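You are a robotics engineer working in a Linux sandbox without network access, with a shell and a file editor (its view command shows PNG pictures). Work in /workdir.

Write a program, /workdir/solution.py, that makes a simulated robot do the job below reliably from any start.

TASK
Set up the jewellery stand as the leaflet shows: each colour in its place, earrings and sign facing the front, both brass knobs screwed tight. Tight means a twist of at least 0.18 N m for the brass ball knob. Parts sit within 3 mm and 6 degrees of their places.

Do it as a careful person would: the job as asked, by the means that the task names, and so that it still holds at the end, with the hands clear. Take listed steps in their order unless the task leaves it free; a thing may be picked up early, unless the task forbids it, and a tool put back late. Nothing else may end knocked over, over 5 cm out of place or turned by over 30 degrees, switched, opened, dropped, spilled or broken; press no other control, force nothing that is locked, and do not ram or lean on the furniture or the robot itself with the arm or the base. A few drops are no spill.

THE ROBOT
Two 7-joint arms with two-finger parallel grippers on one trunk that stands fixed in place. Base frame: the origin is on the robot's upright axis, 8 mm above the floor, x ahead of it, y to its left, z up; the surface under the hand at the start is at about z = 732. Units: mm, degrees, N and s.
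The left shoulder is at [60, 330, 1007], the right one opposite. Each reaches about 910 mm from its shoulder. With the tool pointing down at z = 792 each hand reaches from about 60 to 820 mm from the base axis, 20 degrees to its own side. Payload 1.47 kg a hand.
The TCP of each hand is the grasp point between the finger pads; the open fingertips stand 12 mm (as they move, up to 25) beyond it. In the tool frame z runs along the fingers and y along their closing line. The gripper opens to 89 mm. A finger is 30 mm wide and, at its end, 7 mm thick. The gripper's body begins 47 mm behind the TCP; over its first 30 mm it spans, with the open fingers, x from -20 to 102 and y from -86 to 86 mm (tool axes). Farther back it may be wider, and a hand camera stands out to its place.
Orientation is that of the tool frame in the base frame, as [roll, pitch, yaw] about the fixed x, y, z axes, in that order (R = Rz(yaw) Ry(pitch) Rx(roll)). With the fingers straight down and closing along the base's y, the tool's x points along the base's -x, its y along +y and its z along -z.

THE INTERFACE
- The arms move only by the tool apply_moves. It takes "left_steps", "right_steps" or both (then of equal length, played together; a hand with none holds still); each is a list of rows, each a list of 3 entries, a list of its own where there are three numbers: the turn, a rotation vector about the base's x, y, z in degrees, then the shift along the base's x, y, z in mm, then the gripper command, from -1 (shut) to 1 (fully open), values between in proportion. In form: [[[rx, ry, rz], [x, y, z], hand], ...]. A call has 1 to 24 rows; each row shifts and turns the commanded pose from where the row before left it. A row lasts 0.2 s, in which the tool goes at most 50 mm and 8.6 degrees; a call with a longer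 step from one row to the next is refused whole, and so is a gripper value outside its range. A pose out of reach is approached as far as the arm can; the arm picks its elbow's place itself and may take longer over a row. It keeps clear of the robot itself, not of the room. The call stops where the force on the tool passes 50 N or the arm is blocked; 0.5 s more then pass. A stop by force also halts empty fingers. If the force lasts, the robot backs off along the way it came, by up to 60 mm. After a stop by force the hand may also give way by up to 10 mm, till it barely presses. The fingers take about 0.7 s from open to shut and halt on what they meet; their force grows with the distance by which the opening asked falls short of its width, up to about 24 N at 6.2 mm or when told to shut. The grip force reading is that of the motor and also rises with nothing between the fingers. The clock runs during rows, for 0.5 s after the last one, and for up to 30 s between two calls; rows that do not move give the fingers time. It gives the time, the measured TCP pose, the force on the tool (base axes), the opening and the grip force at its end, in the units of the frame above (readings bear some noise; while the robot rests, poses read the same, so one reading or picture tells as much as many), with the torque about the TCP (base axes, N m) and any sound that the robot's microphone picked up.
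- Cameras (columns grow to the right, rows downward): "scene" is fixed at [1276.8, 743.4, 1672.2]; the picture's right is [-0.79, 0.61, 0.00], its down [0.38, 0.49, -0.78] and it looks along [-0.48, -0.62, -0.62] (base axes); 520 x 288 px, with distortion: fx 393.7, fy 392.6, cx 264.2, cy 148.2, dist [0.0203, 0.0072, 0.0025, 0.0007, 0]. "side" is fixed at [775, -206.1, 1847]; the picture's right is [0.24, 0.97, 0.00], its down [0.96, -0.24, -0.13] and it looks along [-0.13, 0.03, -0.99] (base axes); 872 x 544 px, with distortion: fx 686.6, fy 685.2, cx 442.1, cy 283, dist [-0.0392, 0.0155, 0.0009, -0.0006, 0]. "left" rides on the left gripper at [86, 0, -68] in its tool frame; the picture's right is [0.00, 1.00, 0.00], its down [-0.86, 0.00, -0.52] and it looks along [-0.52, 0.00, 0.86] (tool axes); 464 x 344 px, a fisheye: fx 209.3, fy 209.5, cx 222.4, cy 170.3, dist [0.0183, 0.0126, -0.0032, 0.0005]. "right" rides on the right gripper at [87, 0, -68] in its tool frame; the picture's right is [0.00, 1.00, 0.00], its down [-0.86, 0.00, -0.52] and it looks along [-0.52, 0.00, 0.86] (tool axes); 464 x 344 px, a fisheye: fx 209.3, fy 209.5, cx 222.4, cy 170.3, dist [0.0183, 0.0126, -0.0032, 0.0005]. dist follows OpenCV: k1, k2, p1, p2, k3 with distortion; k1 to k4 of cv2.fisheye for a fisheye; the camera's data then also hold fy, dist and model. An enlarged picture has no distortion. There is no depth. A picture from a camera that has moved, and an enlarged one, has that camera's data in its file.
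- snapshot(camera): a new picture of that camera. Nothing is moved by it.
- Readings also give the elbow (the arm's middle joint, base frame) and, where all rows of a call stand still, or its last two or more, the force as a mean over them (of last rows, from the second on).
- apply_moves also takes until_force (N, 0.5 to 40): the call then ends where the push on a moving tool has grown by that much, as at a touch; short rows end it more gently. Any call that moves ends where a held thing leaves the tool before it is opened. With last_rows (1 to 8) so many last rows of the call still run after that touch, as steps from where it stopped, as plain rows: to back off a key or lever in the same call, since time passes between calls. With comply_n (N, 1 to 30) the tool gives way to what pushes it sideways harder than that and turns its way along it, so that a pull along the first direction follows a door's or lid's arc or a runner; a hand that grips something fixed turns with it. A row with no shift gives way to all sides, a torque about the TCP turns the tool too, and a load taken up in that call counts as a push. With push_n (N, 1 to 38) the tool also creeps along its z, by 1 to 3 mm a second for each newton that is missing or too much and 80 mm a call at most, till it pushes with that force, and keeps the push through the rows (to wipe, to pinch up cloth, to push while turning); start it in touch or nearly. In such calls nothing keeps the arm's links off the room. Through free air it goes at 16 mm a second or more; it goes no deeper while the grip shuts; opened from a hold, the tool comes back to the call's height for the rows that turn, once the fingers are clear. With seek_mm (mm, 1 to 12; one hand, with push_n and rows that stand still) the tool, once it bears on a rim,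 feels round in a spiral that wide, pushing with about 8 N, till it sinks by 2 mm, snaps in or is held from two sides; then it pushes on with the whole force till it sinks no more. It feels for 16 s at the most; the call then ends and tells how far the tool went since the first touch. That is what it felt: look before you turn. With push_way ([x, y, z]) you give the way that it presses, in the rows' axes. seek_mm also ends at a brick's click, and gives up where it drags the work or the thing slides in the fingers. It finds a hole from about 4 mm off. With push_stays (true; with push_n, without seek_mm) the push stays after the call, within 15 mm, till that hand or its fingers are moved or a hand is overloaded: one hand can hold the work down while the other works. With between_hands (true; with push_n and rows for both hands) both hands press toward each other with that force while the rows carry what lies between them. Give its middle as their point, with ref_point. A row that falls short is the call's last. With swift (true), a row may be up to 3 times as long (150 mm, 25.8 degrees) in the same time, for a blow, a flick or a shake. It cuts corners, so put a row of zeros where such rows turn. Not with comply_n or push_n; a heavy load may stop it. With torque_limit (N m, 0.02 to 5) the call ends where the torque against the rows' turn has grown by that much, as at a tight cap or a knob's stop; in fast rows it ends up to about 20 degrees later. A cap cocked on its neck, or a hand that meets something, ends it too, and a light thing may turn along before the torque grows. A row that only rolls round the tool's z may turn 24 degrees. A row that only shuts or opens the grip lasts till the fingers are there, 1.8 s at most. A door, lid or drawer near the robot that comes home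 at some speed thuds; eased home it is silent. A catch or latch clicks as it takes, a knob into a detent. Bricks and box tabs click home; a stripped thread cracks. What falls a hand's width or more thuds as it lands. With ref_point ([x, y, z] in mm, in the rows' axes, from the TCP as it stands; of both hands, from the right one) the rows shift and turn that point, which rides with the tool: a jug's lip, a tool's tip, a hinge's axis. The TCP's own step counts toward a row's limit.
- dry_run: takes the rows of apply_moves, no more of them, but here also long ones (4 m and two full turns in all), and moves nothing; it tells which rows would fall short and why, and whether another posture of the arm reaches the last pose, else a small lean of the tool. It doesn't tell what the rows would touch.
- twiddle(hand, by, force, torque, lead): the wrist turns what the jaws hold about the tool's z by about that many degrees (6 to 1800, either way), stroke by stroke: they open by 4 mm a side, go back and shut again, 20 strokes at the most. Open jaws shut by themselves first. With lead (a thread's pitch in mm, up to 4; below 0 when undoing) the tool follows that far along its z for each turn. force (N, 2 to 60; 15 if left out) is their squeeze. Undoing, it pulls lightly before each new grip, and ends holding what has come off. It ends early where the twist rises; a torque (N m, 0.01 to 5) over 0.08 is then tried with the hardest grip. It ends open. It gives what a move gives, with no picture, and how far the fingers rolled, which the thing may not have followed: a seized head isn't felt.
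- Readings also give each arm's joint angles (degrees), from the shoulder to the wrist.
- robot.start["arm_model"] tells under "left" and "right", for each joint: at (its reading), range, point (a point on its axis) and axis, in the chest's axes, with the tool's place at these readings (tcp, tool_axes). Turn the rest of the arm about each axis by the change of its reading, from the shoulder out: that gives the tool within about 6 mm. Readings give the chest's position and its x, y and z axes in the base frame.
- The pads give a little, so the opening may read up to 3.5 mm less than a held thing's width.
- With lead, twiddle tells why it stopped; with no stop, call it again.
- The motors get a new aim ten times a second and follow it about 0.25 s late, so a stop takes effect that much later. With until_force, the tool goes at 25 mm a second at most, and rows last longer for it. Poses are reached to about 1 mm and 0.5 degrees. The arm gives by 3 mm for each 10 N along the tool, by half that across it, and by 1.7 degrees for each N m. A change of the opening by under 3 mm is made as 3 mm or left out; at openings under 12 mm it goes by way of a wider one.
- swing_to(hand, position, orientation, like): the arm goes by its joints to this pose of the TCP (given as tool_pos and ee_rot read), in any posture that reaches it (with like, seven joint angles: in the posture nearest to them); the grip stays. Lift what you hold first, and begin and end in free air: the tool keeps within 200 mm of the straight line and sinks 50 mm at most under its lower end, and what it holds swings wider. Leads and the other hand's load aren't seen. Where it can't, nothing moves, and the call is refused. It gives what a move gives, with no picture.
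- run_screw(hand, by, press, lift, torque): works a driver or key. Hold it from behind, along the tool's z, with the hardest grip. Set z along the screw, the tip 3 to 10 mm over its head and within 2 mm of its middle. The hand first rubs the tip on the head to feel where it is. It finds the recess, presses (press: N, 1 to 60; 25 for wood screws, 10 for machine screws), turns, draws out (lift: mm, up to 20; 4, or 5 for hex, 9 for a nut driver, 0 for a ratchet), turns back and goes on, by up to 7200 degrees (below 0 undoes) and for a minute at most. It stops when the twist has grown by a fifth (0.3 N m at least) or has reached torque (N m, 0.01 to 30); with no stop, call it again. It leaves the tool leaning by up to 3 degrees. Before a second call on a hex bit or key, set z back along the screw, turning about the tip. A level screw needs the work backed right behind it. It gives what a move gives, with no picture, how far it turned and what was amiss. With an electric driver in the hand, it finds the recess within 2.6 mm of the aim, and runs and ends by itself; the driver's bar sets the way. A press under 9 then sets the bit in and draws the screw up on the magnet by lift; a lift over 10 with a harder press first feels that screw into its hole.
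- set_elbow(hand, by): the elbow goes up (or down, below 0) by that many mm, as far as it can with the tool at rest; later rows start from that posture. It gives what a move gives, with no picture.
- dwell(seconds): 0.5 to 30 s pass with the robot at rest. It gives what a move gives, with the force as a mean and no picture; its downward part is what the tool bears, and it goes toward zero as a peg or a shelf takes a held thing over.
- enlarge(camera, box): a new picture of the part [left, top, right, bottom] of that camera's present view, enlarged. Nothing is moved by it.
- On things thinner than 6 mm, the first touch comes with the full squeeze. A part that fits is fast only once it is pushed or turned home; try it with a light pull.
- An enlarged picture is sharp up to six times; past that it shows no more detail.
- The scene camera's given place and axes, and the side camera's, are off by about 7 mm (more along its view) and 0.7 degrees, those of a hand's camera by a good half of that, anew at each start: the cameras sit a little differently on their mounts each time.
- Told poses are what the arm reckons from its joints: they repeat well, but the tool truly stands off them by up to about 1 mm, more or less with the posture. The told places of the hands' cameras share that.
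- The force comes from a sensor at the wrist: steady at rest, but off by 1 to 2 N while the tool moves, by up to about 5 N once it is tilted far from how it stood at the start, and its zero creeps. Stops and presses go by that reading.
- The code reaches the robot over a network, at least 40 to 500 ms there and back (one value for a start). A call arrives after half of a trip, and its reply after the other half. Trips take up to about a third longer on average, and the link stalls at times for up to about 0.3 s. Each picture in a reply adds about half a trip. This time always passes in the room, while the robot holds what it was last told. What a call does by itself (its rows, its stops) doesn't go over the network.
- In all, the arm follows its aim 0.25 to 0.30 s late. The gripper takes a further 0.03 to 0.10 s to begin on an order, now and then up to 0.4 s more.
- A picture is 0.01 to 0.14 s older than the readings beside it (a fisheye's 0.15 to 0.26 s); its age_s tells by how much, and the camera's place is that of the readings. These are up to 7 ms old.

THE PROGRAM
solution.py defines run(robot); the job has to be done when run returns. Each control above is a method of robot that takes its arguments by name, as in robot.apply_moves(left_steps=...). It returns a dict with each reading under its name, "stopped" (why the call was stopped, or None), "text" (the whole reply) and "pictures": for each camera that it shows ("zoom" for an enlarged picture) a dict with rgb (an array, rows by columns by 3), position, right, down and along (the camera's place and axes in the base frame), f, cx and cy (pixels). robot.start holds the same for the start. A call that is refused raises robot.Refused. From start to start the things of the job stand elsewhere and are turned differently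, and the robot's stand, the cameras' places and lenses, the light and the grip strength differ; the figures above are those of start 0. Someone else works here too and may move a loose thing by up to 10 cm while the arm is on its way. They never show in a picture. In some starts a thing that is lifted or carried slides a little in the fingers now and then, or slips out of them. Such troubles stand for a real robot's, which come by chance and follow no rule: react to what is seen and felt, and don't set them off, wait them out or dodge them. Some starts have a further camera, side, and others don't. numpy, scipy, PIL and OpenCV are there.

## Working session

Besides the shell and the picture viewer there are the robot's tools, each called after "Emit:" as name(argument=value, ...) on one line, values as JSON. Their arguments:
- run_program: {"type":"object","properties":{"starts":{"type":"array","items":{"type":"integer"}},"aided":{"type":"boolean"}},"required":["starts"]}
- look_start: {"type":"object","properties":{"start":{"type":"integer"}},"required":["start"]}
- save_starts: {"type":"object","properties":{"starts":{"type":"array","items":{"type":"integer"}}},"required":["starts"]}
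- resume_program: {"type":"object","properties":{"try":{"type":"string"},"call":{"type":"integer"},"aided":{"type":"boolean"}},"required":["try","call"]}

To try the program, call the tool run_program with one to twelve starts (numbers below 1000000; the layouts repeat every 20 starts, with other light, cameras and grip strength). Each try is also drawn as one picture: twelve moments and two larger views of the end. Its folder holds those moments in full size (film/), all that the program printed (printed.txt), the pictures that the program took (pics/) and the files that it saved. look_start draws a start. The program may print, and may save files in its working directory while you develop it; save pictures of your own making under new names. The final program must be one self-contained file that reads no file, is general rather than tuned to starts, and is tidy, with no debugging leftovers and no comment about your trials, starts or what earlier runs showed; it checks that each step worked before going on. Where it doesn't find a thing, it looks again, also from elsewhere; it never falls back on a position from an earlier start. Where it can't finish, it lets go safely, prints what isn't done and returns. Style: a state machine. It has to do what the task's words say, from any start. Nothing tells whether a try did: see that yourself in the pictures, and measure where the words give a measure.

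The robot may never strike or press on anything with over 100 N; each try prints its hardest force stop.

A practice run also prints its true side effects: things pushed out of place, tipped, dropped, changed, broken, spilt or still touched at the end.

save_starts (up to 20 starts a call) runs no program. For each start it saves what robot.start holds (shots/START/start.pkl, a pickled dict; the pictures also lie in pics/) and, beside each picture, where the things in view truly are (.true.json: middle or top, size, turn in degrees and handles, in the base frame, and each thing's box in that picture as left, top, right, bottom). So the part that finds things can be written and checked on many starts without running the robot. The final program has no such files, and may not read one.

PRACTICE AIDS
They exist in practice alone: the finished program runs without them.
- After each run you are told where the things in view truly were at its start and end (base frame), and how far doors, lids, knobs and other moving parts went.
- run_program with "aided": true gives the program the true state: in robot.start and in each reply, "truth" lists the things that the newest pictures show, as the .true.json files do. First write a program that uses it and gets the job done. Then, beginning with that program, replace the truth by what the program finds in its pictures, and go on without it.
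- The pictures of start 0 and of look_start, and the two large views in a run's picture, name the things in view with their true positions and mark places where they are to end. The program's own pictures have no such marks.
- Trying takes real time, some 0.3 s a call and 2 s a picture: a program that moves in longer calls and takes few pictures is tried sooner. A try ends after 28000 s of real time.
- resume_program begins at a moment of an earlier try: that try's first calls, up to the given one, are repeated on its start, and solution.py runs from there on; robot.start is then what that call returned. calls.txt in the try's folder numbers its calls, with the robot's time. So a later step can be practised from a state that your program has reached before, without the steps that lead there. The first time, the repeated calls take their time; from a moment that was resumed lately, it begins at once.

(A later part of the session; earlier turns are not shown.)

```bash
cd /workdir && f(){ cut -c1-150 runs/$1/log.txt | sed 's/  */ /g'; }; f 024_start50 | grep -E "seat_|verify_|call|true_pl|on_align|on_appr|SETB|grasp_c" 
```

```text
 fit on_approach post [-0.5 0.4 -0. -0. -0. -2.5] sup [78.] free [-0.3 -0. -1.2 0.1 -1.1 -0. ]
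 fit on_align post [-0.2 -0.2 -0. 0.2 0.4 -0.2] sup [78.] free [-0.6 -0. -0.6 0. -0.3 -0.4]
54 seat_post1 RELEASE [-0. -0.1 -0.4 0.1 0.8 0.2] [0. 0.3 4.9] 0s
57 verify_post1 True [-0.9 -0.9 -2.2] 0s
 fit on_approach post [ 0.4 0.3 -0. -0. 0. 1.8] sup [75.] free [-1.4 -0.1 -2.3 -0.2 -0.9 1.1]
 fit on_align post [-0.3 -0.7 -0. 0.1 -0.1 0.2] sup [76.] free [-2.2 -0.1 -2.2 0.2 -1.1 -1.2]
73 seat_post0 RELEASE [-0.3 0.2 0.7 -0.3 0.3 0.1] [-0.8 0. 4.7] 0s
76 verify_post0 False [-2. 0.1 -2.4] 0s
 fit on_approach bridge [-0.3 0.1 0. -0. -0. -0. ] sup [88.] free [ 0. -0.1 0.3 -0.1 0. 0. ]
 fit on_align bridge [ 0.6 -0.6 -0. -0.1 -0. 0.1] sup [76.] free [ 0. -0.1 -0.1 -0.1 0.2 -0. ]
97 seat_bridge0 RELEASE [ 0.9 0.4 0.6 -0.1 -0.2 -0.1] [-0.9 -0.2 4.4] 0s
100 verify_bridge0 True [-0.1 0.6 0.1] 0s
 fit on_approach knob [-0.8 0.2 0. 0. 0. -0. ] sup [5.] free [-0.4 0.2 -0.3 0.6 -0.1 0. ]
108 approach_knob1 SETBACK the gold knob is no longer where it was
 fit on_approach knob [-0.2 -0.1 0. 0. 0. -0.1] sup [84.] free [ 0.2 -0. 0.4 0.3 0.2 0. ]
 fit on_align knob [ 0.1 -0.8 -0. -0.1 0.3 -0.4] sup [78.] free [-0.5 -0.2 -0.6 0. -0.2 0. ]
 fit true_place post [ 0. -0.9 -0. 0. 0. 0.2] sup [68. 57.] free [-1.6 -0.5 1. -0.8 2.7 -0.3]
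133 seat_knob1 CARRY [-0.3 -0.1 15.1 -0.2 0.1 0.2] [ 0.2 -0.2 -1.6] 0s
 fit on_align knob [-0.2 0.1 -0. -0.1 0.1 0. ] sup [80.] free [-0.2 -0. -0.2 0. 0. -0. ]
 fit true_place post [-0.1 1.1 0. -0. 0. 0.1] sup [34. 29.] free [ 0.1 -0.1 -0. 0.4 -0. 1.2]
138 seat_knob1 RELEASE [ 0.9 -0.3 5.6 0.2 -0.4 0.2] [ 0.5 -1. 4.1] 0s
141 verify_knob1 False [-0.4 -0.4 4.2] 0s
 call 163 apply_moves stopped in row 4 (left hand): the torque grew by the amount asked; the commanded pose is now the measured one []
184 tighten_knob1 SETBACK the knob is not yet tight
 call 204 apply_moves stopped in row 14 (left hand): the torque grew by the amount asked; the commanded pose is now the measured one []
211 verify_knob1 True [ 1. -0.1 -0.2] 0s
 fit on_approach cone [ 0.1 0.1 -0. 0. 0. -0.3] sup [78.] free [-0.2 -0. -0.3 0.2 0.1 0. ]
227 grasp_cone2 25.0 27.9 [ 0.1 -0.5 -0.3] 0s
 fit on_align cone [ 0.7 -0.8 -0. 0.5 0.5 -0. ] sup [67.] free [-0.2 -0.1 -0.2 0.2 -0.3 -0. ]
 fit true_place bridge [-0. 0. 0. -0. -0. -0.5] sup [75. 71.] free [ 0.3 0.2 0.5 -0. -0.4 0. ]
232 seat_cone2 RELEASE [1.1 0.5 0.5 0.2 0.1 0.1] [ 0.5 -1.1 6. ] 0s
235 verify_cone2 True [ 0.7 0.5 -0.1] 0s
 fit on_approach cone [ 0.2 0.1 -0. 0. 0. 0.1] sup [76.] free [ 0.1 0. 0.2 0.1 0.3 -0. ]
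246 grasp_cone1 25.0 28.2 [ 0.2 -0.3 -0.2] 0s
 fit on_align cone [-0.3 -0.7 0. 0.1 -0.1 -0. ] sup [75.] free [ 0. 0. 0. -0. 0. -0.]
 fit true_place bridge [ 0. 0.5 -0. -0. -0. -0.5] sup [71. 71.] free [ 0. 0. 0. -0. -0.2 -0. ]
251 seat_cone1 RELEASE [ 0.5 -0.1 -0.1 0.1 -0.2 -0.1] [-0.6 -1.2 5.5] 0s
254 verify_cone1 True [-0.1 0.2 -0.9] 0s
 fit on_approach cone [ 0.2 -0.2 0. 0. -0. 0.2] sup [78.] free [ 0.1 -0. 0.2 0. -0.2 -0. ]
265 grasp_cone0 25.0 28.1 [ 0. -0.4 0. ] 0s
 fit on_align cone [ 0.2 0.4 -0. -0.3 0.2 -0. ] sup [73.] free [-0.6 -0.1 -0.6 0.1 -0.8 0. ]
 fit true_place bridge [-0.1 0.6 0. -0. -0. -0.3] sup [64. 72.] free [ 0.2 0.6 0.3 -0.2 -0.4 0.1]
270 seat_cone0 RELEASE [ 0.4 0.3 0.3 0.1 -0.4 0. ] [-0.6 -0.9 5.7] 0s
273 verify_cone0 True [-0.3 0.3 -0.2] 0s
 fit on_approach ring [-0.6 1.1 0. -0. 0. 0. ] sup [77.] free [ 1.9 -0.2 3.2 -0.9 -1.2 0. ]
 fit on_align ring [ 0.4 0.5 0. -0.1 0.4 0. ] sup [67.] free [ 1.1 -1.7 3. -1.4 -1. 0. ]
 fit true_place cone [-1.1 1.1 0. -0. 0. -0. ] sup [68. 55.] free [ 0.3 -0.5 1.4 -0.2 0.6 0. ]
291 seat_ring0 RELEASE [ 0.2 0.3 -1.1 -0.3 0. 0.1] [-0.6 0.6 6.2] 0s
294 verify_ring0 True [-0.1 -0.3 2.1] 0s
 fit on_approach ring [ 0. -0.7 0. 0. 0. 1.9] sup [79.] free [ 1.4 0.5 2.4 0.6 -1. 0. ]
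 fit on_align ring [ 0.3 -0. 0. 0.3 -0.1 0. ] sup [70.] free [ 1.2 -0.6 1.5 -0.5 -1.1 -0. ]
 fit true_place cone [-0.1 1.6 0. -0. 0. -0. ] sup [71. 57.] free [ 0.5 -0.2 1. -0.2 0.3 0. ]
310 seat_ring1 RELEASE [ 0.7 -0.6 -0.1 -0.3 -0.2 -0. ] [-0.3 -0.1 5.5] 0s
313 verify_ring1 True [ 1.6 -0.1 1.9] 0s
 fit on_approach ring [ 0.1 0.5 0. 0. -0. 0. ] sup [87.] free [ 0.8 -0.2 1.4 -0.3 -1.1 -0. ]
 fit on_align ring [ 0.1 0.2 0. -0.5 -0.3 0. ] sup [77.] free [ 0.8 -0.7 1.2 -0.7 -0.9 0. ]
 fit true_place cone [ 0.4 1.9 0. -0. 0. 0. ] sup [73. 53.] free [ 0.2 -0.2 0.6 -0.3 0.4 0. ]
329 seat_ring2 RELEASE [ 0. -0.4 0.3 -0.5 0. 0.2] [-0.7 0.3 6.1] 0s
332 verify_ring2 True [1.2 0.6 1.2] 0s
 fit on_approach card [-0.2 1.8 0. 0. 0. -0. ] sup [76.] free [-0.1 1.4 0.9 0.6 0.1 -0. ]
343 grasp_card0 2.3 24.4 [-0.4 0.1 -0.2] 0s
 fit on_align card [ 0.8 -0.3 -0. -1.1 -0.4 -0.1] sup [84.] free [ 0.1 -0.8 -0.9 0.5 0. 0. ]
348 seat_card0 RELEASE [ 0.9 0.7 -0.7 -0.7 -0.2 -0.3] [-1.2 0.7 6. ] 0s
 fit on_approach card [-0.2 0. -0. 0. -0. 0.3] sup [93.] free [ 0.2 -0.2 -0.4 -0.2 -0.3 -0. ]
367 grasp_card1 2.3 24.7 [ 0. -0.8 -0.5] 0s
 fit on_align card [0.7 0.2 0. 0.4 0.1 0.3] sup [88.] free [-0.1 -0.2 -0.8 0.1 -0. -0.2]
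373 seat_card1 CARRY [ 0.7 -0.3 44.7 0.3 -1.3 0.1] [ 0.3 -1. -0.1] 0s
 fit on_align card [ 0.3 -0.2 0. -0.4 -0.5 0.2] sup [84.] free [ 0.2 1. 2.5 0.3 -0. 0.6]
379 seat_card1 CARRY [ 0.1 -0.4 45. 0.5 -1.6 -0.2] [ 0.1 -0.7 -0.5] 0s
 fit on_align card [-0.5 -0.5 0. -0.1 0.2 -0.1] sup [87.] free [ 0.1 0.7 2.8 -0.3 -0.1 0.4]
385 seat_card1 CARRY [-0.7 -1.1 44.1 1.1 -1.1 0. ] [ 0.2 -1.1 0. ] 0s
 fit on_align card [ 0.8 0.4 0. -0.1 0. 1.2] sup [80.] free [-0. -0.1 -0.2 0. -0. -0.1]
390 seat_card1 SETBACK the blue card does not go into its place
```

```bash
cd /workdir && ls && wc -l src/*.py && cat src/10_geometry.py src/20_kit.py
```

```text
base0.py
build.py
data
dbg.py
dev.py
dims.py
e1.py
e2.py
e3.py
ed.py
m1.py
m10.py
m11.py
m2.py
m3.py
m4.py
m5.py
m6.py
m7.py
m8.py
m9.py
mo.py
o0.txt
o1.txt
pics
runs
shapes.pkl
shots
solution.py
src
start0
t1.py
t2.py
t3.py
tools.py
v
x.py
  208 src/10_geometry.py
  197 src/20_kit.py
  308 src/30_pictures.py
  278 src/35_scene.py
   92 src/40_arm.py
  230 src/45_hand.py
  234 src/50_plan.py
  106 src/55_look.py
  241 src/60_job.py
 1894 total
import copy
import enum
import functools
import itertools
from dataclasses import dataclass, field

import cv2
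import numpy as np
from scipy.spatial import ConvexHull
from scipy.spatial.transform import Rotation

# ---------------------------------------------------------------------------
# Geometry. Poses are 4 x 4 matrices; lengths are in mm, angles in degrees.
# ---------------------------------------------------------------------------

X, Y, Z = np.eye(3)


def unit(v):
    v = np.asarray(v, float)
    return v / np.maximum(np.linalg.norm(v, axis=-1, keepdims=True), 1e-12)


def norm(v):
    return np.linalg.norm(v, axis=-1)


def shift(x=0.0, y=0.0, z=0.0):
    pose = np.eye(4)
    pose[:3, 3] = x, y, z
    return pose


def turn(vector, about=None):
    """A turn by a rotation vector, about the origin or about a point."""
    pose = np.eye(4)
    pose[:3, :3] = cv2.Rodrigues(np.radians(np.asarray(vector, float)))[0]
    if about is not None:
        pose[:3, 3] = about - pose[:3, :3] @ about
    return pose


def inverse(pose):
    result = np.eye(4)
    result[:3, :3] = pose[:3, :3].T
    result[:3, 3] = -pose[:3, 3] @ pose[:3, :3]
    return result


def apply(pose, points):
    return np.asarray(points, float) @ pose[:3, :3].T + pose[:3, 3]


def turn_between(start, end):
    """The rotation vector, in base axes, that leads from one pose to another."""
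    return Rotation.from_matrix(end[:3, :3] @ start[:3, :3].T).as_rotvec(degrees=True)


def angle(a, b):
    return float(np.degrees(np.arccos(np.clip(unit(a) @ unit(b), -1, 1))))


def swing(a, b):
    """The shortest rotation vector that takes direction a to direction b."""
    axis = np.cross(a, b)
    if norm(axis) < 1e-9:
        axis = np.cross(a, X if abs(a[0]) < 0.9 else Y)
    return unit(axis) * angle(a, b)


def heading(v):
    return float(np.degrees(np.arctan2(v[1], v[0])))


def blend(start, end, share):
    pose = turn(turn_between(start, end) * share) @ start
    pose[:3, 3] = start[:3, 3] + share * (end[:3, 3] - start[:3, 3])
    return pose


def circle(radius, z, count):
    phase = (np.arange(count) + 0.5) * 2 * np.pi / count
    return np.c_[radius * np.cos(phase), radius * np.sin(phase), np.full(count, float(z))]


class Shape:
    """A solid made of convex pieces, with the edges that a camera can see on it.

    Its trim is a set of surface points that differ from its main colour and so tell its sides apart.
    """

    def __init__(self, spacing=1.5):
        self.spacing = spacing
        self.corners, self.planes, self.rounds = [], [], []
        self.points = self.tangents = self.trim = np.zeros((0, 3))
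        self.middle, self.radius = np.zeros(3), 0.0

    def piece(self, corners):
        corners = np.asarray(corners, float)
        self.corners.append(corners)
        self.planes.append(np.unique(np.round(ConvexHull(corners).equations, 5), axis=0))
        self.cloud = np.vstack(self.corners)
        self.all_planes = np.vstack(self.planes)
        self.first_plane = np.cumsum([0] + [len(p) for p in self.planes[:-1]])
        self.middle = (self.cloud.min(0) + self.cloud.max(0)) / 2
        self.half_size = self.cloud.max(0) - self.middle
        self.radius = norm(self.cloud - self.middle).max()
        return self

    def mark(self, points, tangents):
        self.points = np.vstack([self.points, points])
        self.tangents = np.vstack([self.tangents, np.broadcast_to(unit(tangents), np.shape(points))])
        return self

    def trimmed(self, xs, ys, zs):
        self.trim = np.array(list(itertools.product(xs, ys, zs)), float)
        return self

    def line(self, a, b, spacing=None):
        a, b = np.asarray(a, float), np.asarray(b, float)
        count = max(1, round(norm(b - a) / (spacing or self.spacing)))
        return self.mark(a + np.outer((np.arange(count) + 1) / (count + 1), b - a), b - a)

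    def loop(self, corners, spacing=None):
        for a, b in zip(corners, np.roll(corners, 1, axis=0)):
            self.line(a, b, spacing)
        return self

    def oblong(self, x, y, z, size_x, size_y, spacing=None):
        signs = np.array([[-1, -1, 0], [1, -1, 0], [1, 1, 0], [-1, 1, 0]])
        return self.loop(signs * [size_x / 2, size_y / 2, 0] + [x, y, z], spacing)

    def rim(self, radius, z, x=0.0, y=0.0):
        points = circle(radius, 0, max(12, round(2 * np.pi * radius / self.spacing)))
        return self.mark(points + [x, y, z], np.cross(Z, points))

    def box(self, xs, ys, zs, edges=True, spacing=None, pose=np.eye(4)):
        corners = apply(pose, list(itertools.product(xs, ys, zs)))
        for i, bit in itertools.product(range(8), (1, 2, 4)):
            if edges and not i & bit:
                self.line(corners[i], corners[i | bit], spacing)
        return self.piece(corners)

    def lathe(self, *profile, rims=(0, -1)):
        """A convex body of revolution about z, from (radius, z) pairs."""
        self.rounds += list(zip(profile, profile[1:]))
        for index in rims:
            self.rim(*profile[index])
        return self.piece(np.vstack([circle(r, z, 20) for r, z in profile]))

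    def edges(self, eye):
        """Points and tangents of the creases, and of the outlines seen from the eye."""
        points, tangents = [self.points], [self.tangents]
        for (r0, z0), (r1, z1) in self.rounds:
            cosine = (r0 + (r1 - r0) * (eye[2] - z0) / (z1 - z0)) / max(norm(eye[:2]), 1e-6)
            if abs(cosine) >= 0.97:
                continue
            count = max(1, round(np.hypot(r1 - r0, z1 - z0) / self.spacing))
            for side in (-1, 1):
                phase = np.arctan2(eye[1], eye[0]) + side * np.arccos(cosine)
                out = np.array([np.cos(phase), np.sin(phase), 0])
                along = (r1 - r0) * out + (z1 - z0) * Z
                points.append(r0 * out + z0 * Z + np.outer((np.arange(count) + 0.5) / count, along))
                tangents.append(np.tile(unit(along), (count, 1)))
        return np.vstack(points), np.vstack(tangents)

    def skin(self):
        """Points along the edges of all pieces, for measuring gaps."""
        points = [self.cloud]
        for corners in self.corners:
            hull = ConvexHull(corners)
            for face, side in zip(*np.nonzero(hull.neighbors > np.arange(len(hull.neighbors))[:, None])):
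                if hull.equations[face, :3] @ hull.equations[hull.neighbors[face, side], :3] < 0.999:
                    a, b = corners[np.delete(hull.simplices[face], side)]
                    points.append(np.linspace(a, b, int(norm(b - a) / 4) + 2)[1:-1])
        return np.vstack(points)

    def distance(self, points):
        """A lower bound of each point's distance from the solid, negative inside it."""
        heights = points @ self.all_planes[:, :3].T + self.all_planes[:, 3]
        return np.maximum.reduceat(heights, self.first_plane, axis=1).min(1)

    def hides(self, points, eye, grown=0.0):
        """Which of the points the solid hides from the eye."""
        if not len(points):
            return np.zeros(0, bool)
        normals, offsets = self.all_planes[:, :3], self.all_planes[:, 3] - grown
        here = points @ normals.T + offsets
        fall = here - (normals @ eye + offsets)
        fall[np.abs(fall) < 1e-9] = 1e-9
        crossing = here / fall
        enters = np.maximum.reduceat(np.where(fall > 0, crossing, 0), self.first_plane, axis=1)
        leaves = np.minimum.reduceat(np.where(fall < 0, crossing, 1), self.first_plane, axis=1)
        return (np.maximum(enters, 0) < np.minimum(leaves, 1)).any(1)


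def gap_between(first, second, most):
    """The gap between two (shape, pose) pairs, measured up to most mm."""
    if norm(apply(first[1], first[0].middle) - apply(second[1], second[0].middle)) \
            > first[0].radius + second[0].radius + most:
        return most
    for (shape, pose), (other, other_pose) in ((first, second), (second, first)):
        points = apply(inverse(other_pose) @ pose, shape.skin)
        points = points[(np.abs(points - other.middle) < other.half_size + most).all(1)]
        if len(points):
            most = min(most, other.distance(points).min())
    return most
# ---------------------------------------------------------------------------
# The kit. In each thing's own frame x is its front and z = 0 its underside.
# ---------------------------------------------------------------------------

OPEN = 88.9
NOMINAL_TABLE = 738.0
PLINTH_TOP, TRAY_TOP = 24.0, 16.0
POST_FLOOR, SLOT_FLOOR, POCKET_FLOOR, TRAY_FLOOR = 9.5, 12.0, 19.0, 4.0
POST_SHOULDER, POST_HEIGHT, BRIDGE_THICKNESS, PEG, COLLAR_TOP = 86.3, 107.5, 12.0, 9.0, 20.0
KNOB_WIDTH, THREAD_TURNS = 25, 6
POST_X, POST_YS = -66.0, (-122.0, 122.0)
CONE_YS = (-62.0, 0.0, 62.0)
SLOT_X, SLOT_YS = -4.0, (-75.0, 0.0, 75.0)
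FRONT_X, POCKET_YS, SIGN_Y = 60.0, (-110.0, -40.0, 30.0), 106.0
TRAY_POST_YS, TRAY_CONE_YS = (-116.0, -56.0), (5.0, 60.0, 115.0)

# The leaflet's colours, from left to right as seen from the front.
LEAFLET_COLOURS = {
    "ring": ("gold", "red", "teal"),
    "card": ("pink", "blue", "yellow"),
    "pad": ("green", "purple", "orange"),
}

# Hue, its tolerance, and the range of saturation, in light that makes the trays neutral.
COLOURS = {
    "gold": (44, 14, 0.22, 1.1), "walnut": (23, 10, 0.22, 0.62), "orange": (25, 10, 0.55, 1.1),
    "yellow": (48, 12, 0.4, 1.1), "green": (132, 16, 0.3, 1.1), "teal": (176, 18, 0.1, 1.1),
    "blue": (213, 16, 0.16, 1.1), "purple": (274, 20, 0.22, 1.1), "pink": (355, 20, 0.11, 0.5),
    "red": (359, 10, 0.33, 1.1), "grey": (0, 999, -1, 0.1), "black": (0, 999, -1, 0.3),
    "cream": (0, 999, -1, 0.16),
}


def finger_tip(opening):
    """How far the fingertips stand beyond the TCP; their links swing out as they close."""
    return np.sqrt(55.0 ** 2 - (opening / 2 - 9.0) ** 2) - 29.9


@functools.lru_cache(maxsize=None)
def hand_shape(opening, whole=True):
    """The gripper in the tool frame: the whole of it, or only what its own camera sees."""
    shape, tip, half = Shape(), finger_tip(opening), opening / 2
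    knuckle = np.interp(opening, [0, 45, OPEN], [53, 73, 87])
    profile = [(15.7, -40), (15.7, -3), (14.8, -0.9), (12.7, 0)]
    for side in (-1, 1):
        shape.piece([[sign * x, side * (half + y), tip + z] for x, z in profile for sign in (-1, 1) for y in (0, 7)])
        shape.box((-7.5, 7.5), (side * (half + 6), side * (half + 14)), (tip - 40, tip - 6), edges=False)
        shape.box((-15, 15), (side * (half + 2), side * (half + 19)), (tip - 56, tip - 38), edges=False)
        shape.box((-10, 10), (side * (half + 10), side * (half + 35)), (tip - 75, tip - 50), edges=False)
        shape.box((-7, 7), (side * 30, side * knuckle), (-90, tip - 60), edges=False)
    shape.box((-24, 24), (-53, 53), (-85, -47), edges=False).box((-37, 37), (-51, 51), (-150, -85), edges=False)
    if whole:
        shape.box((-58, -30), (-20, 20), (-122, -76), edges=False).box((37, 75), (-6, 6), (-125, -88), edges=False)
        shape.box((74, 110), (-14, 14), (-96, -60), edges=False)
    return shape


def finger_shape(opening):
    """The fingers with the edges that they show to the hand camera."""
    shape, tip, half = Shape(1.0), finger_tip(opening), opening / 2 + 0.1
    for side in (-1, 1):
        shape.box((-14, 14), (side * (half + 1), side * (half + 6)), (tip - 30, tip - 2), edges=False)
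        shape.line([-15.1, side * half, tip - 32], [-15.1, side * half, tip - 4.5])
        shape.line([-12, side * half, tip - 0.8], [12, side * half, tip - 0.8])
        shape.line([15.6, side * (half + 7), tip - 18], [15.6, side * (half + 7), tip - 4.5])
        shape.line([14.7, side * (half + 2.5), tip - 0.9], [14.7, side * (half + 6.5), tip - 0.9], 0.4)
        shape.line([7.5, side * (half + 14), tip - 28], [7.5, side * (half + 14), tip - 12])
    return shape


def plinth_shape():
    shape = Shape(2.5).box((-95, 95), (-150, 150), (0, PLINTH_TOP), edges=False)
    shape.oblong(0, 0, PLINTH_TOP, 190, 300, 5.0).oblong(FRONT_X, SIGN_Y, PLINTH_TOP, 6.1, 61.1)
    for x, ys, size in ((POST_X, POST_YS, (16.5, 16.5)), (SLOT_X, SLOT_YS, (5.5, 53)), (FRONT_X, POCKET_YS, (43, 43))):
        for y in ys:
            shape.oblong(x, y, PLINTH_TOP, *size)
    return shape


def leaflet_shape():
    """The leaning sheet, with its origin in the middle of its lower edge, and the prop behind it."""
    rounding = 2 * unit([way for way in itertools.product((-1, 0, 1), repeat=3) if any(way)])
    sheet = np.vstack([rounding + [-2, y, z] for y in (-208, 208) for z in (2, 298)])
    shape = Shape(8.0).piece(apply(turn(-30 * Y), sheet))
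    shape.loop(apply(turn(-30 * Y), [[0, -210, 3], [0, 210, 3], [0, 210, 300], [0, -210, 300]]))
    return shape.piece([[x, y, z] for x, z in ((-6, 0), (-200, 0), (-200, 5), (-135, 215)) for y in (-205, 205)])


def bridge_shape():
    shape = Shape(1.2).box((-21, 21), (-140, 140), (0, BRIDGE_THICKNESS), spacing=3.0)
    for radius, ys in ((3.85, POST_YS), (4.2, CONE_YS)):
        for y in ys:
            shape.rim(radius, BRIDGE_THICKNESS, y=y)
    return shape


def knob_shape():
    shape = Shape(1.5).lathe((12.65, 0.4), (12.65, 11), (12, 12), rims=(0, 1, 2)).lathe((9, 12), (5, 14), rims=(0,))
    return shape.lathe((5, 14), (5, 17), rims=()).lathe((5, 17), (8, 20), (8, 24), (4.5, 27.2), (1, 29.5), rims=(1, 2))


def ring_shape():
    shape, outer, inner = Shape(1.5), circle(11.5, 0, 16), circle(9.3, 0, 16)
    for i in range(16):
        wall = np.array([outer[i - 1], outer[i], inner[i - 1], inner[i]])
        shape.piece(np.vstack([wall, wall + 8 * Z]))
    shape.rounds.append(((11.5, 0.5), (11.5, 7.5)))
    return shape.rim(11.5, 0.4).rim(11.5, 7.6).rim(9.1, 0.2).rim(9.1, 7.8)


def card_shape():
    shape = Shape(2.0).box((-1.2, 1.2), (-25, 25), (0, 64))
    for y in (-11, 11):
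        shape.box((1.2, 7.8), (y - 2.2, y + 2.2), (28.8, 33.2), edges=False)
        shape.loop(circle(3.3, 4.5, 12)[:, ::-1] + [0, y, 31])
        shape.box((1.2, 4.5), (y - 2, y + 2), (34.5, 47.5), edges=False)
    return shape.trimmed([4.5], (-12, -10, 10, 12), (28.7, 33.3))


def pad_shape():
    shape = Shape(2.5).box((-19.8, 19.8), (-19.8, 19.8), (0, 15.9)).lathe((10, 15.9), (9, 22), rims=())
    return shape.trimmed((-3, 0, 3), (-3, 0, 3), [22.1])


def sign_shape():
    shape = Shape(2.0).box((-1.5, 1.5), (-29, 29), (0, 52))
    shape.loop([[1.5, -26, 17], [1.5, 26, 17], [1.5, 26, 49], [1.5, -26, 49]])
    return shape.trimmed([1.5], (-22, 0, 22), (20, 32, 46))


def frame_tray_shape():
    shape = Shape(2.5).box((-100, 100), (-150, 150), (0, TRAY_TOP), spacing=6.0)
    for y in TRAY_CONE_YS:
        shape.rim(4.6, TRAY_TOP, POST_X, y)
    for y in TRAY_POST_YS:
        shape.oblong(POST_X, y, TRAY_TOP, 16.5, 16.5)
    return shape


SHAPES = {
    "plinth": plinth_shape(),
    "leaflet": leaflet_shape(),
    "frame tray": frame_tray_shape(),
    "jewellery tray": Shape(6.0).box((-110, 110), (-135, 135), (0, TRAY_TOP)),
    "post": Shape(1.2).box((-7, 7), (-7, 7), (0, POST_SHOULDER), spacing=2.5).lathe((3, POST_SHOULDER), (3, POST_HEIGHT - 0.6)),
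    "bridge": bridge_shape(),
    "knob": knob_shape(),
    "cone": Shape(1.5).lathe((12.5, PEG), (12.5, COLLAR_TOP)).lathe((8.25, COLLAR_TOP), (3, 53))
                      .lathe((3.8, 0.5), (3.8, PEG)),
    "ring": ring_shape(),
    "card": card_shape(),
    "pad": pad_shape(),
    "sign": sign_shape(),
}
BOARDS = ("plinth", "frame tray", "jewellery tray")

# The turn about its own z after which a part looks the same; 0 for round parts.
SYMMETRY = {"post": 90, "bridge": 180, "knob": 0, "cone": 0, "ring": 0, "card": 360, "pad": 90, "sign": 360}

# The ways in which a loose part rests: its tilt about its own y, and the turn after which that looks the same.
RESTS = {
    "post": ((0, 90), (90, 360)),
    "bridge": ((0, 180), (90, 180)),
    "knob": ((0, 0), (90, 360), (112, 360)),
    "cone": ((0, 0), (106, 360)),
    "ring": ((0, 0), (90, 180)),
    "card": ((-90, 360), (101, 360), (78, 360)),
    "pad": ((0, 90), (90, 360), (180, 90)),
    "sign": ((-90, 360), (90, 360)),
}

# Where the plinth and the trays hold parts: the board, and the place in its frame.
BRIDGE_TOP = POST_FLOOR + POST_SHOULDER + BRIDGE_THICKNESS
PLACES = {
    "post": [(POST_X, y, POST_FLOOR) for y in POST_YS],
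    "bridge": [(POST_X, 0, POST_FLOOR + POST_SHOULDER)],
    "knob": [(POST_X, y, BRIDGE_TOP) for y in POST_YS],
    "cone": [(POST_X, y, BRIDGE_TOP - PEG) for y in CONE_YS],
    "ring": [(POST_X, y, BRIDGE_TOP - PEG + COLLAR_TOP) for y in CONE_YS],
    "card": [(SLOT_X, y, SLOT_FLOOR) for y in SLOT_YS],
    "pad": [(FRONT_X, y, POCKET_FLOOR) for y in POCKET_YS],
    "sign": [(FRONT_X, SIGN_Y, SLOT_FLOOR)],
}
# What each part is set on or into, and how far above its place it begins to engage.
FITS = {"post": ("plinth", 14), "bridge": ("plinth", 21), "knob": ("post", 9), "cone": ("bridge", PEG),
        "ring": ("cone", 33), "card": ("plinth", 12), "pad": ("plinth", 5), "sign": ("plinth", 12)}
TRAY_SEATS = {
    "post": [(POST_X, y, TRAY_FLOOR) for y in TRAY_POST_YS],
    "bridge": [(62, 0, 24)],
    "cone": [(POST_X, y, TRAY_TOP - PEG) for y in TRAY_CONE_YS + TRAY_POST_YS],
    "card": [(-74, y, TRAY_FLOOR) for y in (-88, 0, 88)],
    "sign": [(-13, 87, TRAY_FLOOR)],
}


def tray_of(kind):
    return "frame tray" if kind in ("post", "bridge", "knob", "cone") else "jewellery tray"
```

```bash
cd /workdir && cat src/30_pictures.py
```

```text
# ---------------------------------------------------------------------------
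# Pictures, and fitting shapes to their edges
# ---------------------------------------------------------------------------


def told_pose(shot):
    pose = shift(*shot["position"])
    pose[:3, :3] = Rotation.from_matrix(np.c_[shot["right"], shot["down"], shot["along"]]).as_matrix()
    return pose


class Camera:
    """A hand camera: its lens, its place on the tool as told and as measured, and its colour cast."""

    def __init__(self, shot, tool):
        self.told = inverse(tool) @ told_pose(shot)
        self.mount = self.told.copy()
        self.gains = np.ones(3, np.float32)
        self.wide = Picture(shot, self)


class Picture:
    """A picture of a hand camera. Blockers are the (shape, pose) pairs of the hand itself."""

    def __init__(self, shot, camera, opening=OPEN):
        self.camera, self.opening, self.aim = camera, opening, np.eye(4)
        self.tool = told_pose(shot) @ inverse(camera.told)
        self.blockers = [(hand_shape(round(opening), False), self.tool)]
        self.develop(shot)

    def develop(self, shot):
        self.shot, self.tints = shot, {}
        self.rgb = cv2.GaussianBlur(np.asarray(shot["rgb"], np.float32), (0, 0), 0.7)
        self.size = np.array(self.rgb.shape[1::-1])
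        self.slopes = [cv2.Sobel(self.rgb, -1, dx, 1 - dx, scale=1 / 8) for dx in (1, 0)]
        lit = (self.rgb.min(2) > 8) & (self.rgb.max(2) < 250)
        self.grain = max(0.3, float(np.median(norm(self.slopes[0])[lit])) if lit.any() else 0)

    @property
    def pose(self):
        return self.tool @ self.camera.mount @ self.aim

    @property
    def eye(self):
        return self.pose[:3, 3]

    def lens(self, points):
        """Pixels of points given in the camera's frame."""
        shot = self.shot
        if shot.get("model") == "fisheye":
            off_axis = np.maximum(norm(points[..., :2]), 1e-9)
            theta = np.arctan2(off_axis, points[..., 2])
            scale = theta * np.polyval([*shot["dist"][::-1], 1], np.minimum(theta, 1.6) ** 2) / off_axis
        else:
            scale = 1 / np.maximum(points[..., 2], 1.0)
        return points[..., :2] * scale[..., None] * [shot["f"], shot.get("fy", shot["f"])] + [shot["cx"], shot["cy"]]

    def project(self, points):
        return self.lens(apply(inverse(self.pose), points))

    def covers(self, pixels, border=3):
        inside = ((pixels >= border) & (pixels <= self.size - 1 - border)).all(-1)
        if self.shot.get("model") == "fisheye":
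            inside &= norm(pixels - [self.shot["cx"], self.shot["cy"]]) < 1.08 * self.shot["f"]
        return inside

    def ray(self, pixel):
        shot = self.shot
        flat = (np.asarray(pixel, float) - [shot["cx"], shot["cy"]]) / [shot["f"], shot.get("fy", shot["f"])]
        if shot.get("model") == "fisheye":
            theta = np.linspace(0, 1.5, 200)
            bent = theta * np.polyval([*shot["dist"][::-1], 1], theta ** 2)
            flat = unit(flat) * np.tan(np.interp(norm(flat), bent, theta))[..., None]
        return unit(np.insert(flat, 2, 1, axis=-1)) @ self.pose[:3, :3].T

    def at_height(self, ray, z):
        return self.eye + ray * (z - self.eye[2]) / min(ray[2], -0.05)

    def scale(self, point):
        """Pixels for each mm at a point."""
        across = unit(np.cross(point - self.eye, self.pose[:3, 1]))
        return max(0.05, float(norm(self.project(point + across) - self.project(point))))

    def free(self, points, blockers):
        """Which of the points are in the picture and hidden by nothing."""
        seen = self.covers(self.project(points))
        if not seen.any():
            return seen
        eye, middle = self.eye, points.mean(0)
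        spread, line = norm(points - middle).max(), unit(middle - eye)
        for grown, group in ((1.0, self.blockers), (-0.5, blockers)):
            for shape, pose in group:
                if norm(np.cross(apply(pose, shape.middle) - eye, line)) < 1.3 * spread + shape.radius:
                    back = inverse(pose)
                    seen[seen] = ~shape.hides(apply(back, points[seen]), apply(back, eye), grown)
        return seen

    def outline(self, shape, pose, blockers):
        """The visible edge points of a shape: in its own frame, as pixels, and their normals."""
        to_camera = inverse(self.pose) @ pose
        eye = inverse(to_camera)[:3, 3]
        points, tangents = shape.edges(eye)
        seen = ~shape.hides(points, eye, -0.12) & (np.abs((unit(points - eye) * tangents).sum(1)) < 0.97)
        points, tangents = points[seen], tangents[seen]
        if blockers is None:
            seen = self.covers(self.lens(apply(to_camera, points)))
        else:
            seen = self.free(apply(pose, points), blockers)
        points, tangents = points[seen], tangents[seen]
        pixels = self.lens(apply(to_camera, points))
        along = unit(self.lens(apply(to_camera, points + 0.1 * tangents)) - pixels)
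        return points, pixels, along[:, ::-1] * [1, -1]

    def silhouette(self, shape, pose, border):
        """A mask of the pixels that a shape covers, and the pixel at the mask's upper left corner."""
        pieces = [self.project(apply(pose, corners)) for corners in shape.corners]
        corner = np.floor(np.clip(np.vstack(pieces).min(0), -self.size, self.size)).astype(int) - border
        size = np.clip(np.vstack(pieces).max(0), corner, 2 * self.size).astype(int) + border + 2 - corner
        mask = np.zeros(size[::-1], np.uint8)
        for pixels in pieces:
            cv2.fillConvexPoly(mask, cv2.convexHull(np.int32(8 * np.clip(pixels - corner, -1e4, 1e4))), 1, shift=3)
        return mask, corner

    def tint(self, colour):
        """How well each pixel matches a colour (0 to 1)."""
        if colour not in self.tints:
            hue, saturation, value = cv2.split(cv2.cvtColor(self.rgb * self.camera.gains, cv2.COLOR_RGB2HSV))
            saturation = saturation * np.clip((254 - self.rgb.min(2)) / 20, 0, 1)
            wanted, tolerance, least, most = COLOURS[colour]
            match = np.clip(2.5 - 2 * np.abs((hue - wanted + 180) % 360 - 180) / tolerance, 0, 1)
            match *= np.clip(0.5 + np.minimum(saturation - least, most - saturation) / 0.07, 0, 1)
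            if colour == "black":
                match *= np.clip(2.5 - 4 * value / np.median(value), 0, 1)
            self.tints[colour] = match.astype(np.float32)
        return self.tints[colour]

    def from_above(self, middle, half, cell):
        """The picture redrawn on the level plane round a point, with pixels of cell mm."""
        result, count = copy.copy(self), int(half / cell)
        looking_down = shift(*self.eye) @ turn(180 * X)
        result.aim = inverse(self.pose) @ looking_down
        x, y, height = apply(inverse(looking_down), middle) / cell
        rows, columns = cell * np.mgrid[-count:count + 1, -count:count + 1]
        points = middle + np.dstack([columns, -rows, 0 * rows])
        smooth = cv2.GaussianBlur(np.float32(self.shot["rgb"]), (0, 0), max(0.1, 0.35 * cell * self.scale(middle)))
        result.develop({"rgb": sample(smooth, self.project(points)), "f": height, "cx": count - x, "cy": count - y})
        coarse = points[::4, ::4]
        seen = np.float32(self.free(coarse.reshape(-1, 3), [])).reshape(coarse.shape[:2])
        return result, cv2.erode(cv2.resize(seen, tuple(result.size)), np.ones((5, 5)))

    def edges_near(self, pixels, normals, reach):
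        """Offsets along the normals at which the picture has edges, and how clear each is (0 to 1)."""
        steps = np.arange(-np.ceil(reach) - 1, np.ceil(reach) + 2)
        spots = pixels[:, None] + steps[None, :, None] * normals[:, None]
        slope_u, slope_v, colour = (sample(image, spots) for image in (*self.slopes, self.rgb))
        nu, nv = normals[:, 0, None, None], normals[:, 1, None, None]
        across, along = norm(slope_u * nu + slope_v * nv), norm(slope_v * nu - slope_u * nv)
        before, here, after = across[:, :-2], across[:, 1:-1], across[:, 2:]
        peak = (here >= before) & (here > after) & (here > 2.5 * self.grain) & (here > 1.7 * along[:, 1:-1])
        offsets = steps[1:-1] + np.clip(0.5 * (before - after) / np.minimum(before + after - 2 * here, -1e-6), -1, 1)
        faint = 2.5 * self.grain + 0.012 * norm(colour[:, 1:-1])
        return offsets, peak * here / (here + faint)


def sample(image, pixels):
    return cv2.remap(image, np.clip(pixels, -1e4, 1e4).astype(np.float32), None, cv2.INTER_LINEAR,
                     borderMode=cv2.BORDER_REPLICATE)


def adjust(sights, spreads, reach):
    """Find the parameters that lay shapes on the edges in pictures.

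    Each sight is (picture, shape, pose as a function of the parameters, blockers). The parameters
    start at zero and are believed to lie within their spreads; edges are sought within reach mm.
    """
    spreads = np.asarray(spreads, float)
    values = np.zeros(len(spreads))
    nudges = 0.01 * np.eye(len(spreads))
    for width in [w for w in (16, 10, 6, 4, 2.5, 1.6, 1.0, 0.6) if w <= reach] + [0.4]:
        matches = []
        for picture, shape, pose_of, blockers in sights:
            pose = pose_of(values)
            points, pixels, normals = picture.outline(shape, pose, blockers)
            if len(points):
                span = max(1.5, width * picture.scale(apply(pose, points.mean(0))))
                offsets, clear = picture.edges_near(pixels, normals, min(span, 60))
                matches.append((picture, pose_of, points, pixels, normals, span, offsets, clear))
        for narrowing in (0.6, 0.45, 0.35):
            matrix, vector = np.diag(spreads ** -2), -values * spreads ** -2
            for picture, pose_of, points, pixels, normals, span, offsets, clear in matches:
                to_camera = inverse(picture.pose)
                poses = np.array([to_camera @ pose_of(v) for v in (values, *(values + nudges))])
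                seen = picture.lens(points @ poses[:, :3, :3].transpose(0, 2, 1) + poses[:, None, :3, 3])
                moved = ((seen - pixels) * normals).sum(2)
                gaps = offsets - moved[0][:, None]
                trust = clear * np.exp(-0.5 * (gaps / (narrowing * span)) ** 2)
                best = np.arange(len(points)), trust.argmax(1)
                slopes = (moved[1:] - moved[0]) / 0.01
                weighted = slopes * trust[best] / max(1.0, 0.5 * span) ** 2
                matrix += weighted @ slopes.T
                vector += weighted @ gaps[best]
            values += np.linalg.solve(matrix, vector)
    return values


def edge_support(picture, shape, pose, blockers, slack=0.3):
    """How well the picture's edges bear out a pose (0 to 1), and on how many points that rests."""
    points, pixels, normals = picture.outline(shape, pose, blockers)
    if not len(points):
        return 0.0, 0
    span = max(0.8, slack * picture.scale(apply(pose, points.mean(0))))
    offsets, clear = picture.edges_near(pixels, normals, 2.5 * span)
    return float((np.minimum(1.4 * clear, 1) * np.exp(-0.5 * (offsets / span) ** 2)).max(1).mean()), len(points)


def fit(pictures, shape, pose, blockers, reach=4.0, rise=3.0, tilt=0.01, spin=10.0):
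    """Refine a pose. Rise, tilt and spin tell how far its height and its angles may be off."""
    middle = apply(pose, shape.middle)

    def pose_of(values):
        return shift(*values[:3]) @ turn(values[3:], middle) @ pose

    sights = [(picture, shape, pose_of, blockers) for picture in pictures]
    return pose_of(adjust(sights, [2 * reach, 2 * reach, rise, tilt, tilt, spin], reach))


def likeness(picture, shape, colour, pose, blockers):
    """How well a picture shows a thing at a pose (0 to 1), and how much the picture can tell about it."""
    support, count = edge_support(picture, shape, pose, blockers, 0.4)
    mask, corner = picture.silhouette(shape, pose, 1)
    pixels = np.argwhere(mask)[::max(1, int(mask.sum()) // 150), ::-1] + corner
    if count < 8 or not len(pixels):
        return 0.0, 0.0
    back, middle = inverse(pose), apply(pose, shape.middle)
    depths = norm(middle - picture.eye) + np.linspace(-1, 1, 15) * shape.radius
    along = picture.eye + picture.ray(pixels)[:, None] * depths[:, None]
    inside = np.maximum(shape.distance(apply(back, along).reshape(-1, 3)), 0).reshape(len(pixels), -1)
    seen = picture.free(along[np.arange(len(pixels)), inside.argmin(1)] + 1.5 * Z, blockers)
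    if not seen.any():
        return 0.0, 0.0
    where = tuple(pixels[seen, ::-1].T)
    glare = picture.rgb[where].min(1) > 225
    score = support * min(1.0, 0.2 + 1.5 * np.maximum(picture.tint(colour)[where], 0.4 * glare).mean())
    trim = apply(pose, shape.trim[~shape.hides(shape.trim, apply(back, picture.eye), -0.12)])
    body = cv2.convexHull(np.float32(picture.project(apply(pose, shape.corners[0]))))
    trim = [pixel for pixel in picture.project(trim[picture.free(trim, blockers)])
            if cv2.pointPolygonTest(body, tuple(pixel), True) > 2]
    if trim:
        score *= 1.12 - 0.24 * sample(picture.tint(colour), np.array([trim])).mean()
    return score, seen.mean() * min(3.0, picture.scale(middle))


class Finder:
    """Slides the outlines of shapes over a picture that has been redrawn from above."""

    BINS = 12

    def __init__(self, picture, middle, half, cell, blockers=()):
        self.view, seen = picture.from_above(middle, half, cell)
        self.cell, self.pad = cell, int(self.view.size[0])
        self.seen = np.pad(seen, self.pad)
        for shape, pose in blockers:
            mask, (left, top) = self.view.silhouette(shape, pose, 0)
            window = self.seen[top + self.pad:, left + self.pad:][:len(mask), :mask.shape[1]]
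            window *= 1 - mask[:len(window), :window.shape[1]]
        (slope_u, slope_v), layers = self.view.slopes, []
        faint = 2.5 * self.view.grain + 0.02 * norm(self.view.rgb)
        for phase in np.arange(self.BINS) * np.pi / self.BINS:
            cosine, sine = np.float32([np.cos(phase), np.sin(phase)])
            across, along = norm(slope_u * cosine + slope_v * sine), norm(slope_v * cosine - slope_u * sine)
            clear = cv2.GaussianBlur((across > 2.8 * along) * across ** 2 / (across ** 2 + faint ** 2), (0, 0), 0.6)
            layers.append(np.pad(clear, self.pad) * self.seen)
        self.edges = np.float32(layers)
        self.edges -= cv2.blur(self.edges.mean(0), (15, 15))
        self.tints = {}

    def tint(self, colour):
        if colour not in self.tints:
            self.tints[colour] = np.pad(self.view.tint(colour), self.pad) * self.seen
        return self.tints[colour]

    def spots(self, colour, apart, most):
        """The pixels round which there is most of a colour together with edges."""
        weight = cv2.GaussianBlur(self.tint(colour) * self.edges.max(0), (0, 0), 0.4 * apart / self.cell)
        weight, found = weight[self.pad:-self.pad, self.pad:-self.pad].copy(), []
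        while len(found) < most and weight.max() > 0.02:
            found.append(np.unravel_index(weight.argmax(), weight.shape)[::-1])
            cv2.circle(weight, found[-1], int(apart / self.cell), 0, -1)
        return found

    def slide(self, shape, colour, pose, reach, blockers=None):
        """The best match within reach mm of a pose, and the line of sight on which the shape's middle then lies."""
        _, pixels, normals = self.view.outline(shape, pose, blockers)
        span, rim = int(reach / self.cell), max(2, int(4 / self.cell))
        mask, corner = self.view.silhouette(shape, pose, rim)
        left, top = corner + self.pad - span
        patch = self.tint(colour)[max(top, 0):top + len(mask) + 2 * span, max(left, 0):left + mask.shape[1] + 2 * span]
        if len(pixels) < 8 or patch.shape != (len(mask) + 2 * span, mask.shape[1] + 2 * span):
            return 0.0, -Z
        bins = np.round(np.arctan2(normals[:, 1], normals[:, 0]) * self.BINS / np.pi).astype(int) % self.BINS
        scores = np.zeros((2 * span + 1,) * 2, np.float32)
        for layer, (u, v) in zip(bins, np.round(pixels).astype(int) + self.pad):
            scores += self.edges[layer, v - span:v + span + 1, u - span:u + span + 1]
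        around = cv2.dilate(mask, np.ones((2 * rim + 1,) * 2)) - mask
        kernel = np.float32(mask / max(1, mask.sum()) - 0.5 * around / max(1, around.sum()))
        scores = scores / len(pixels) + 0.5 * cv2.matchTemplate(patch, kernel, cv2.TM_CCORR)
        moved = np.array(np.unravel_index(scores.argmax(), scores.shape)[::-1]) - span
        return float(scores.max()), self.view.ray(self.view.project(apply(pose, shape.middle)) + moved)
```

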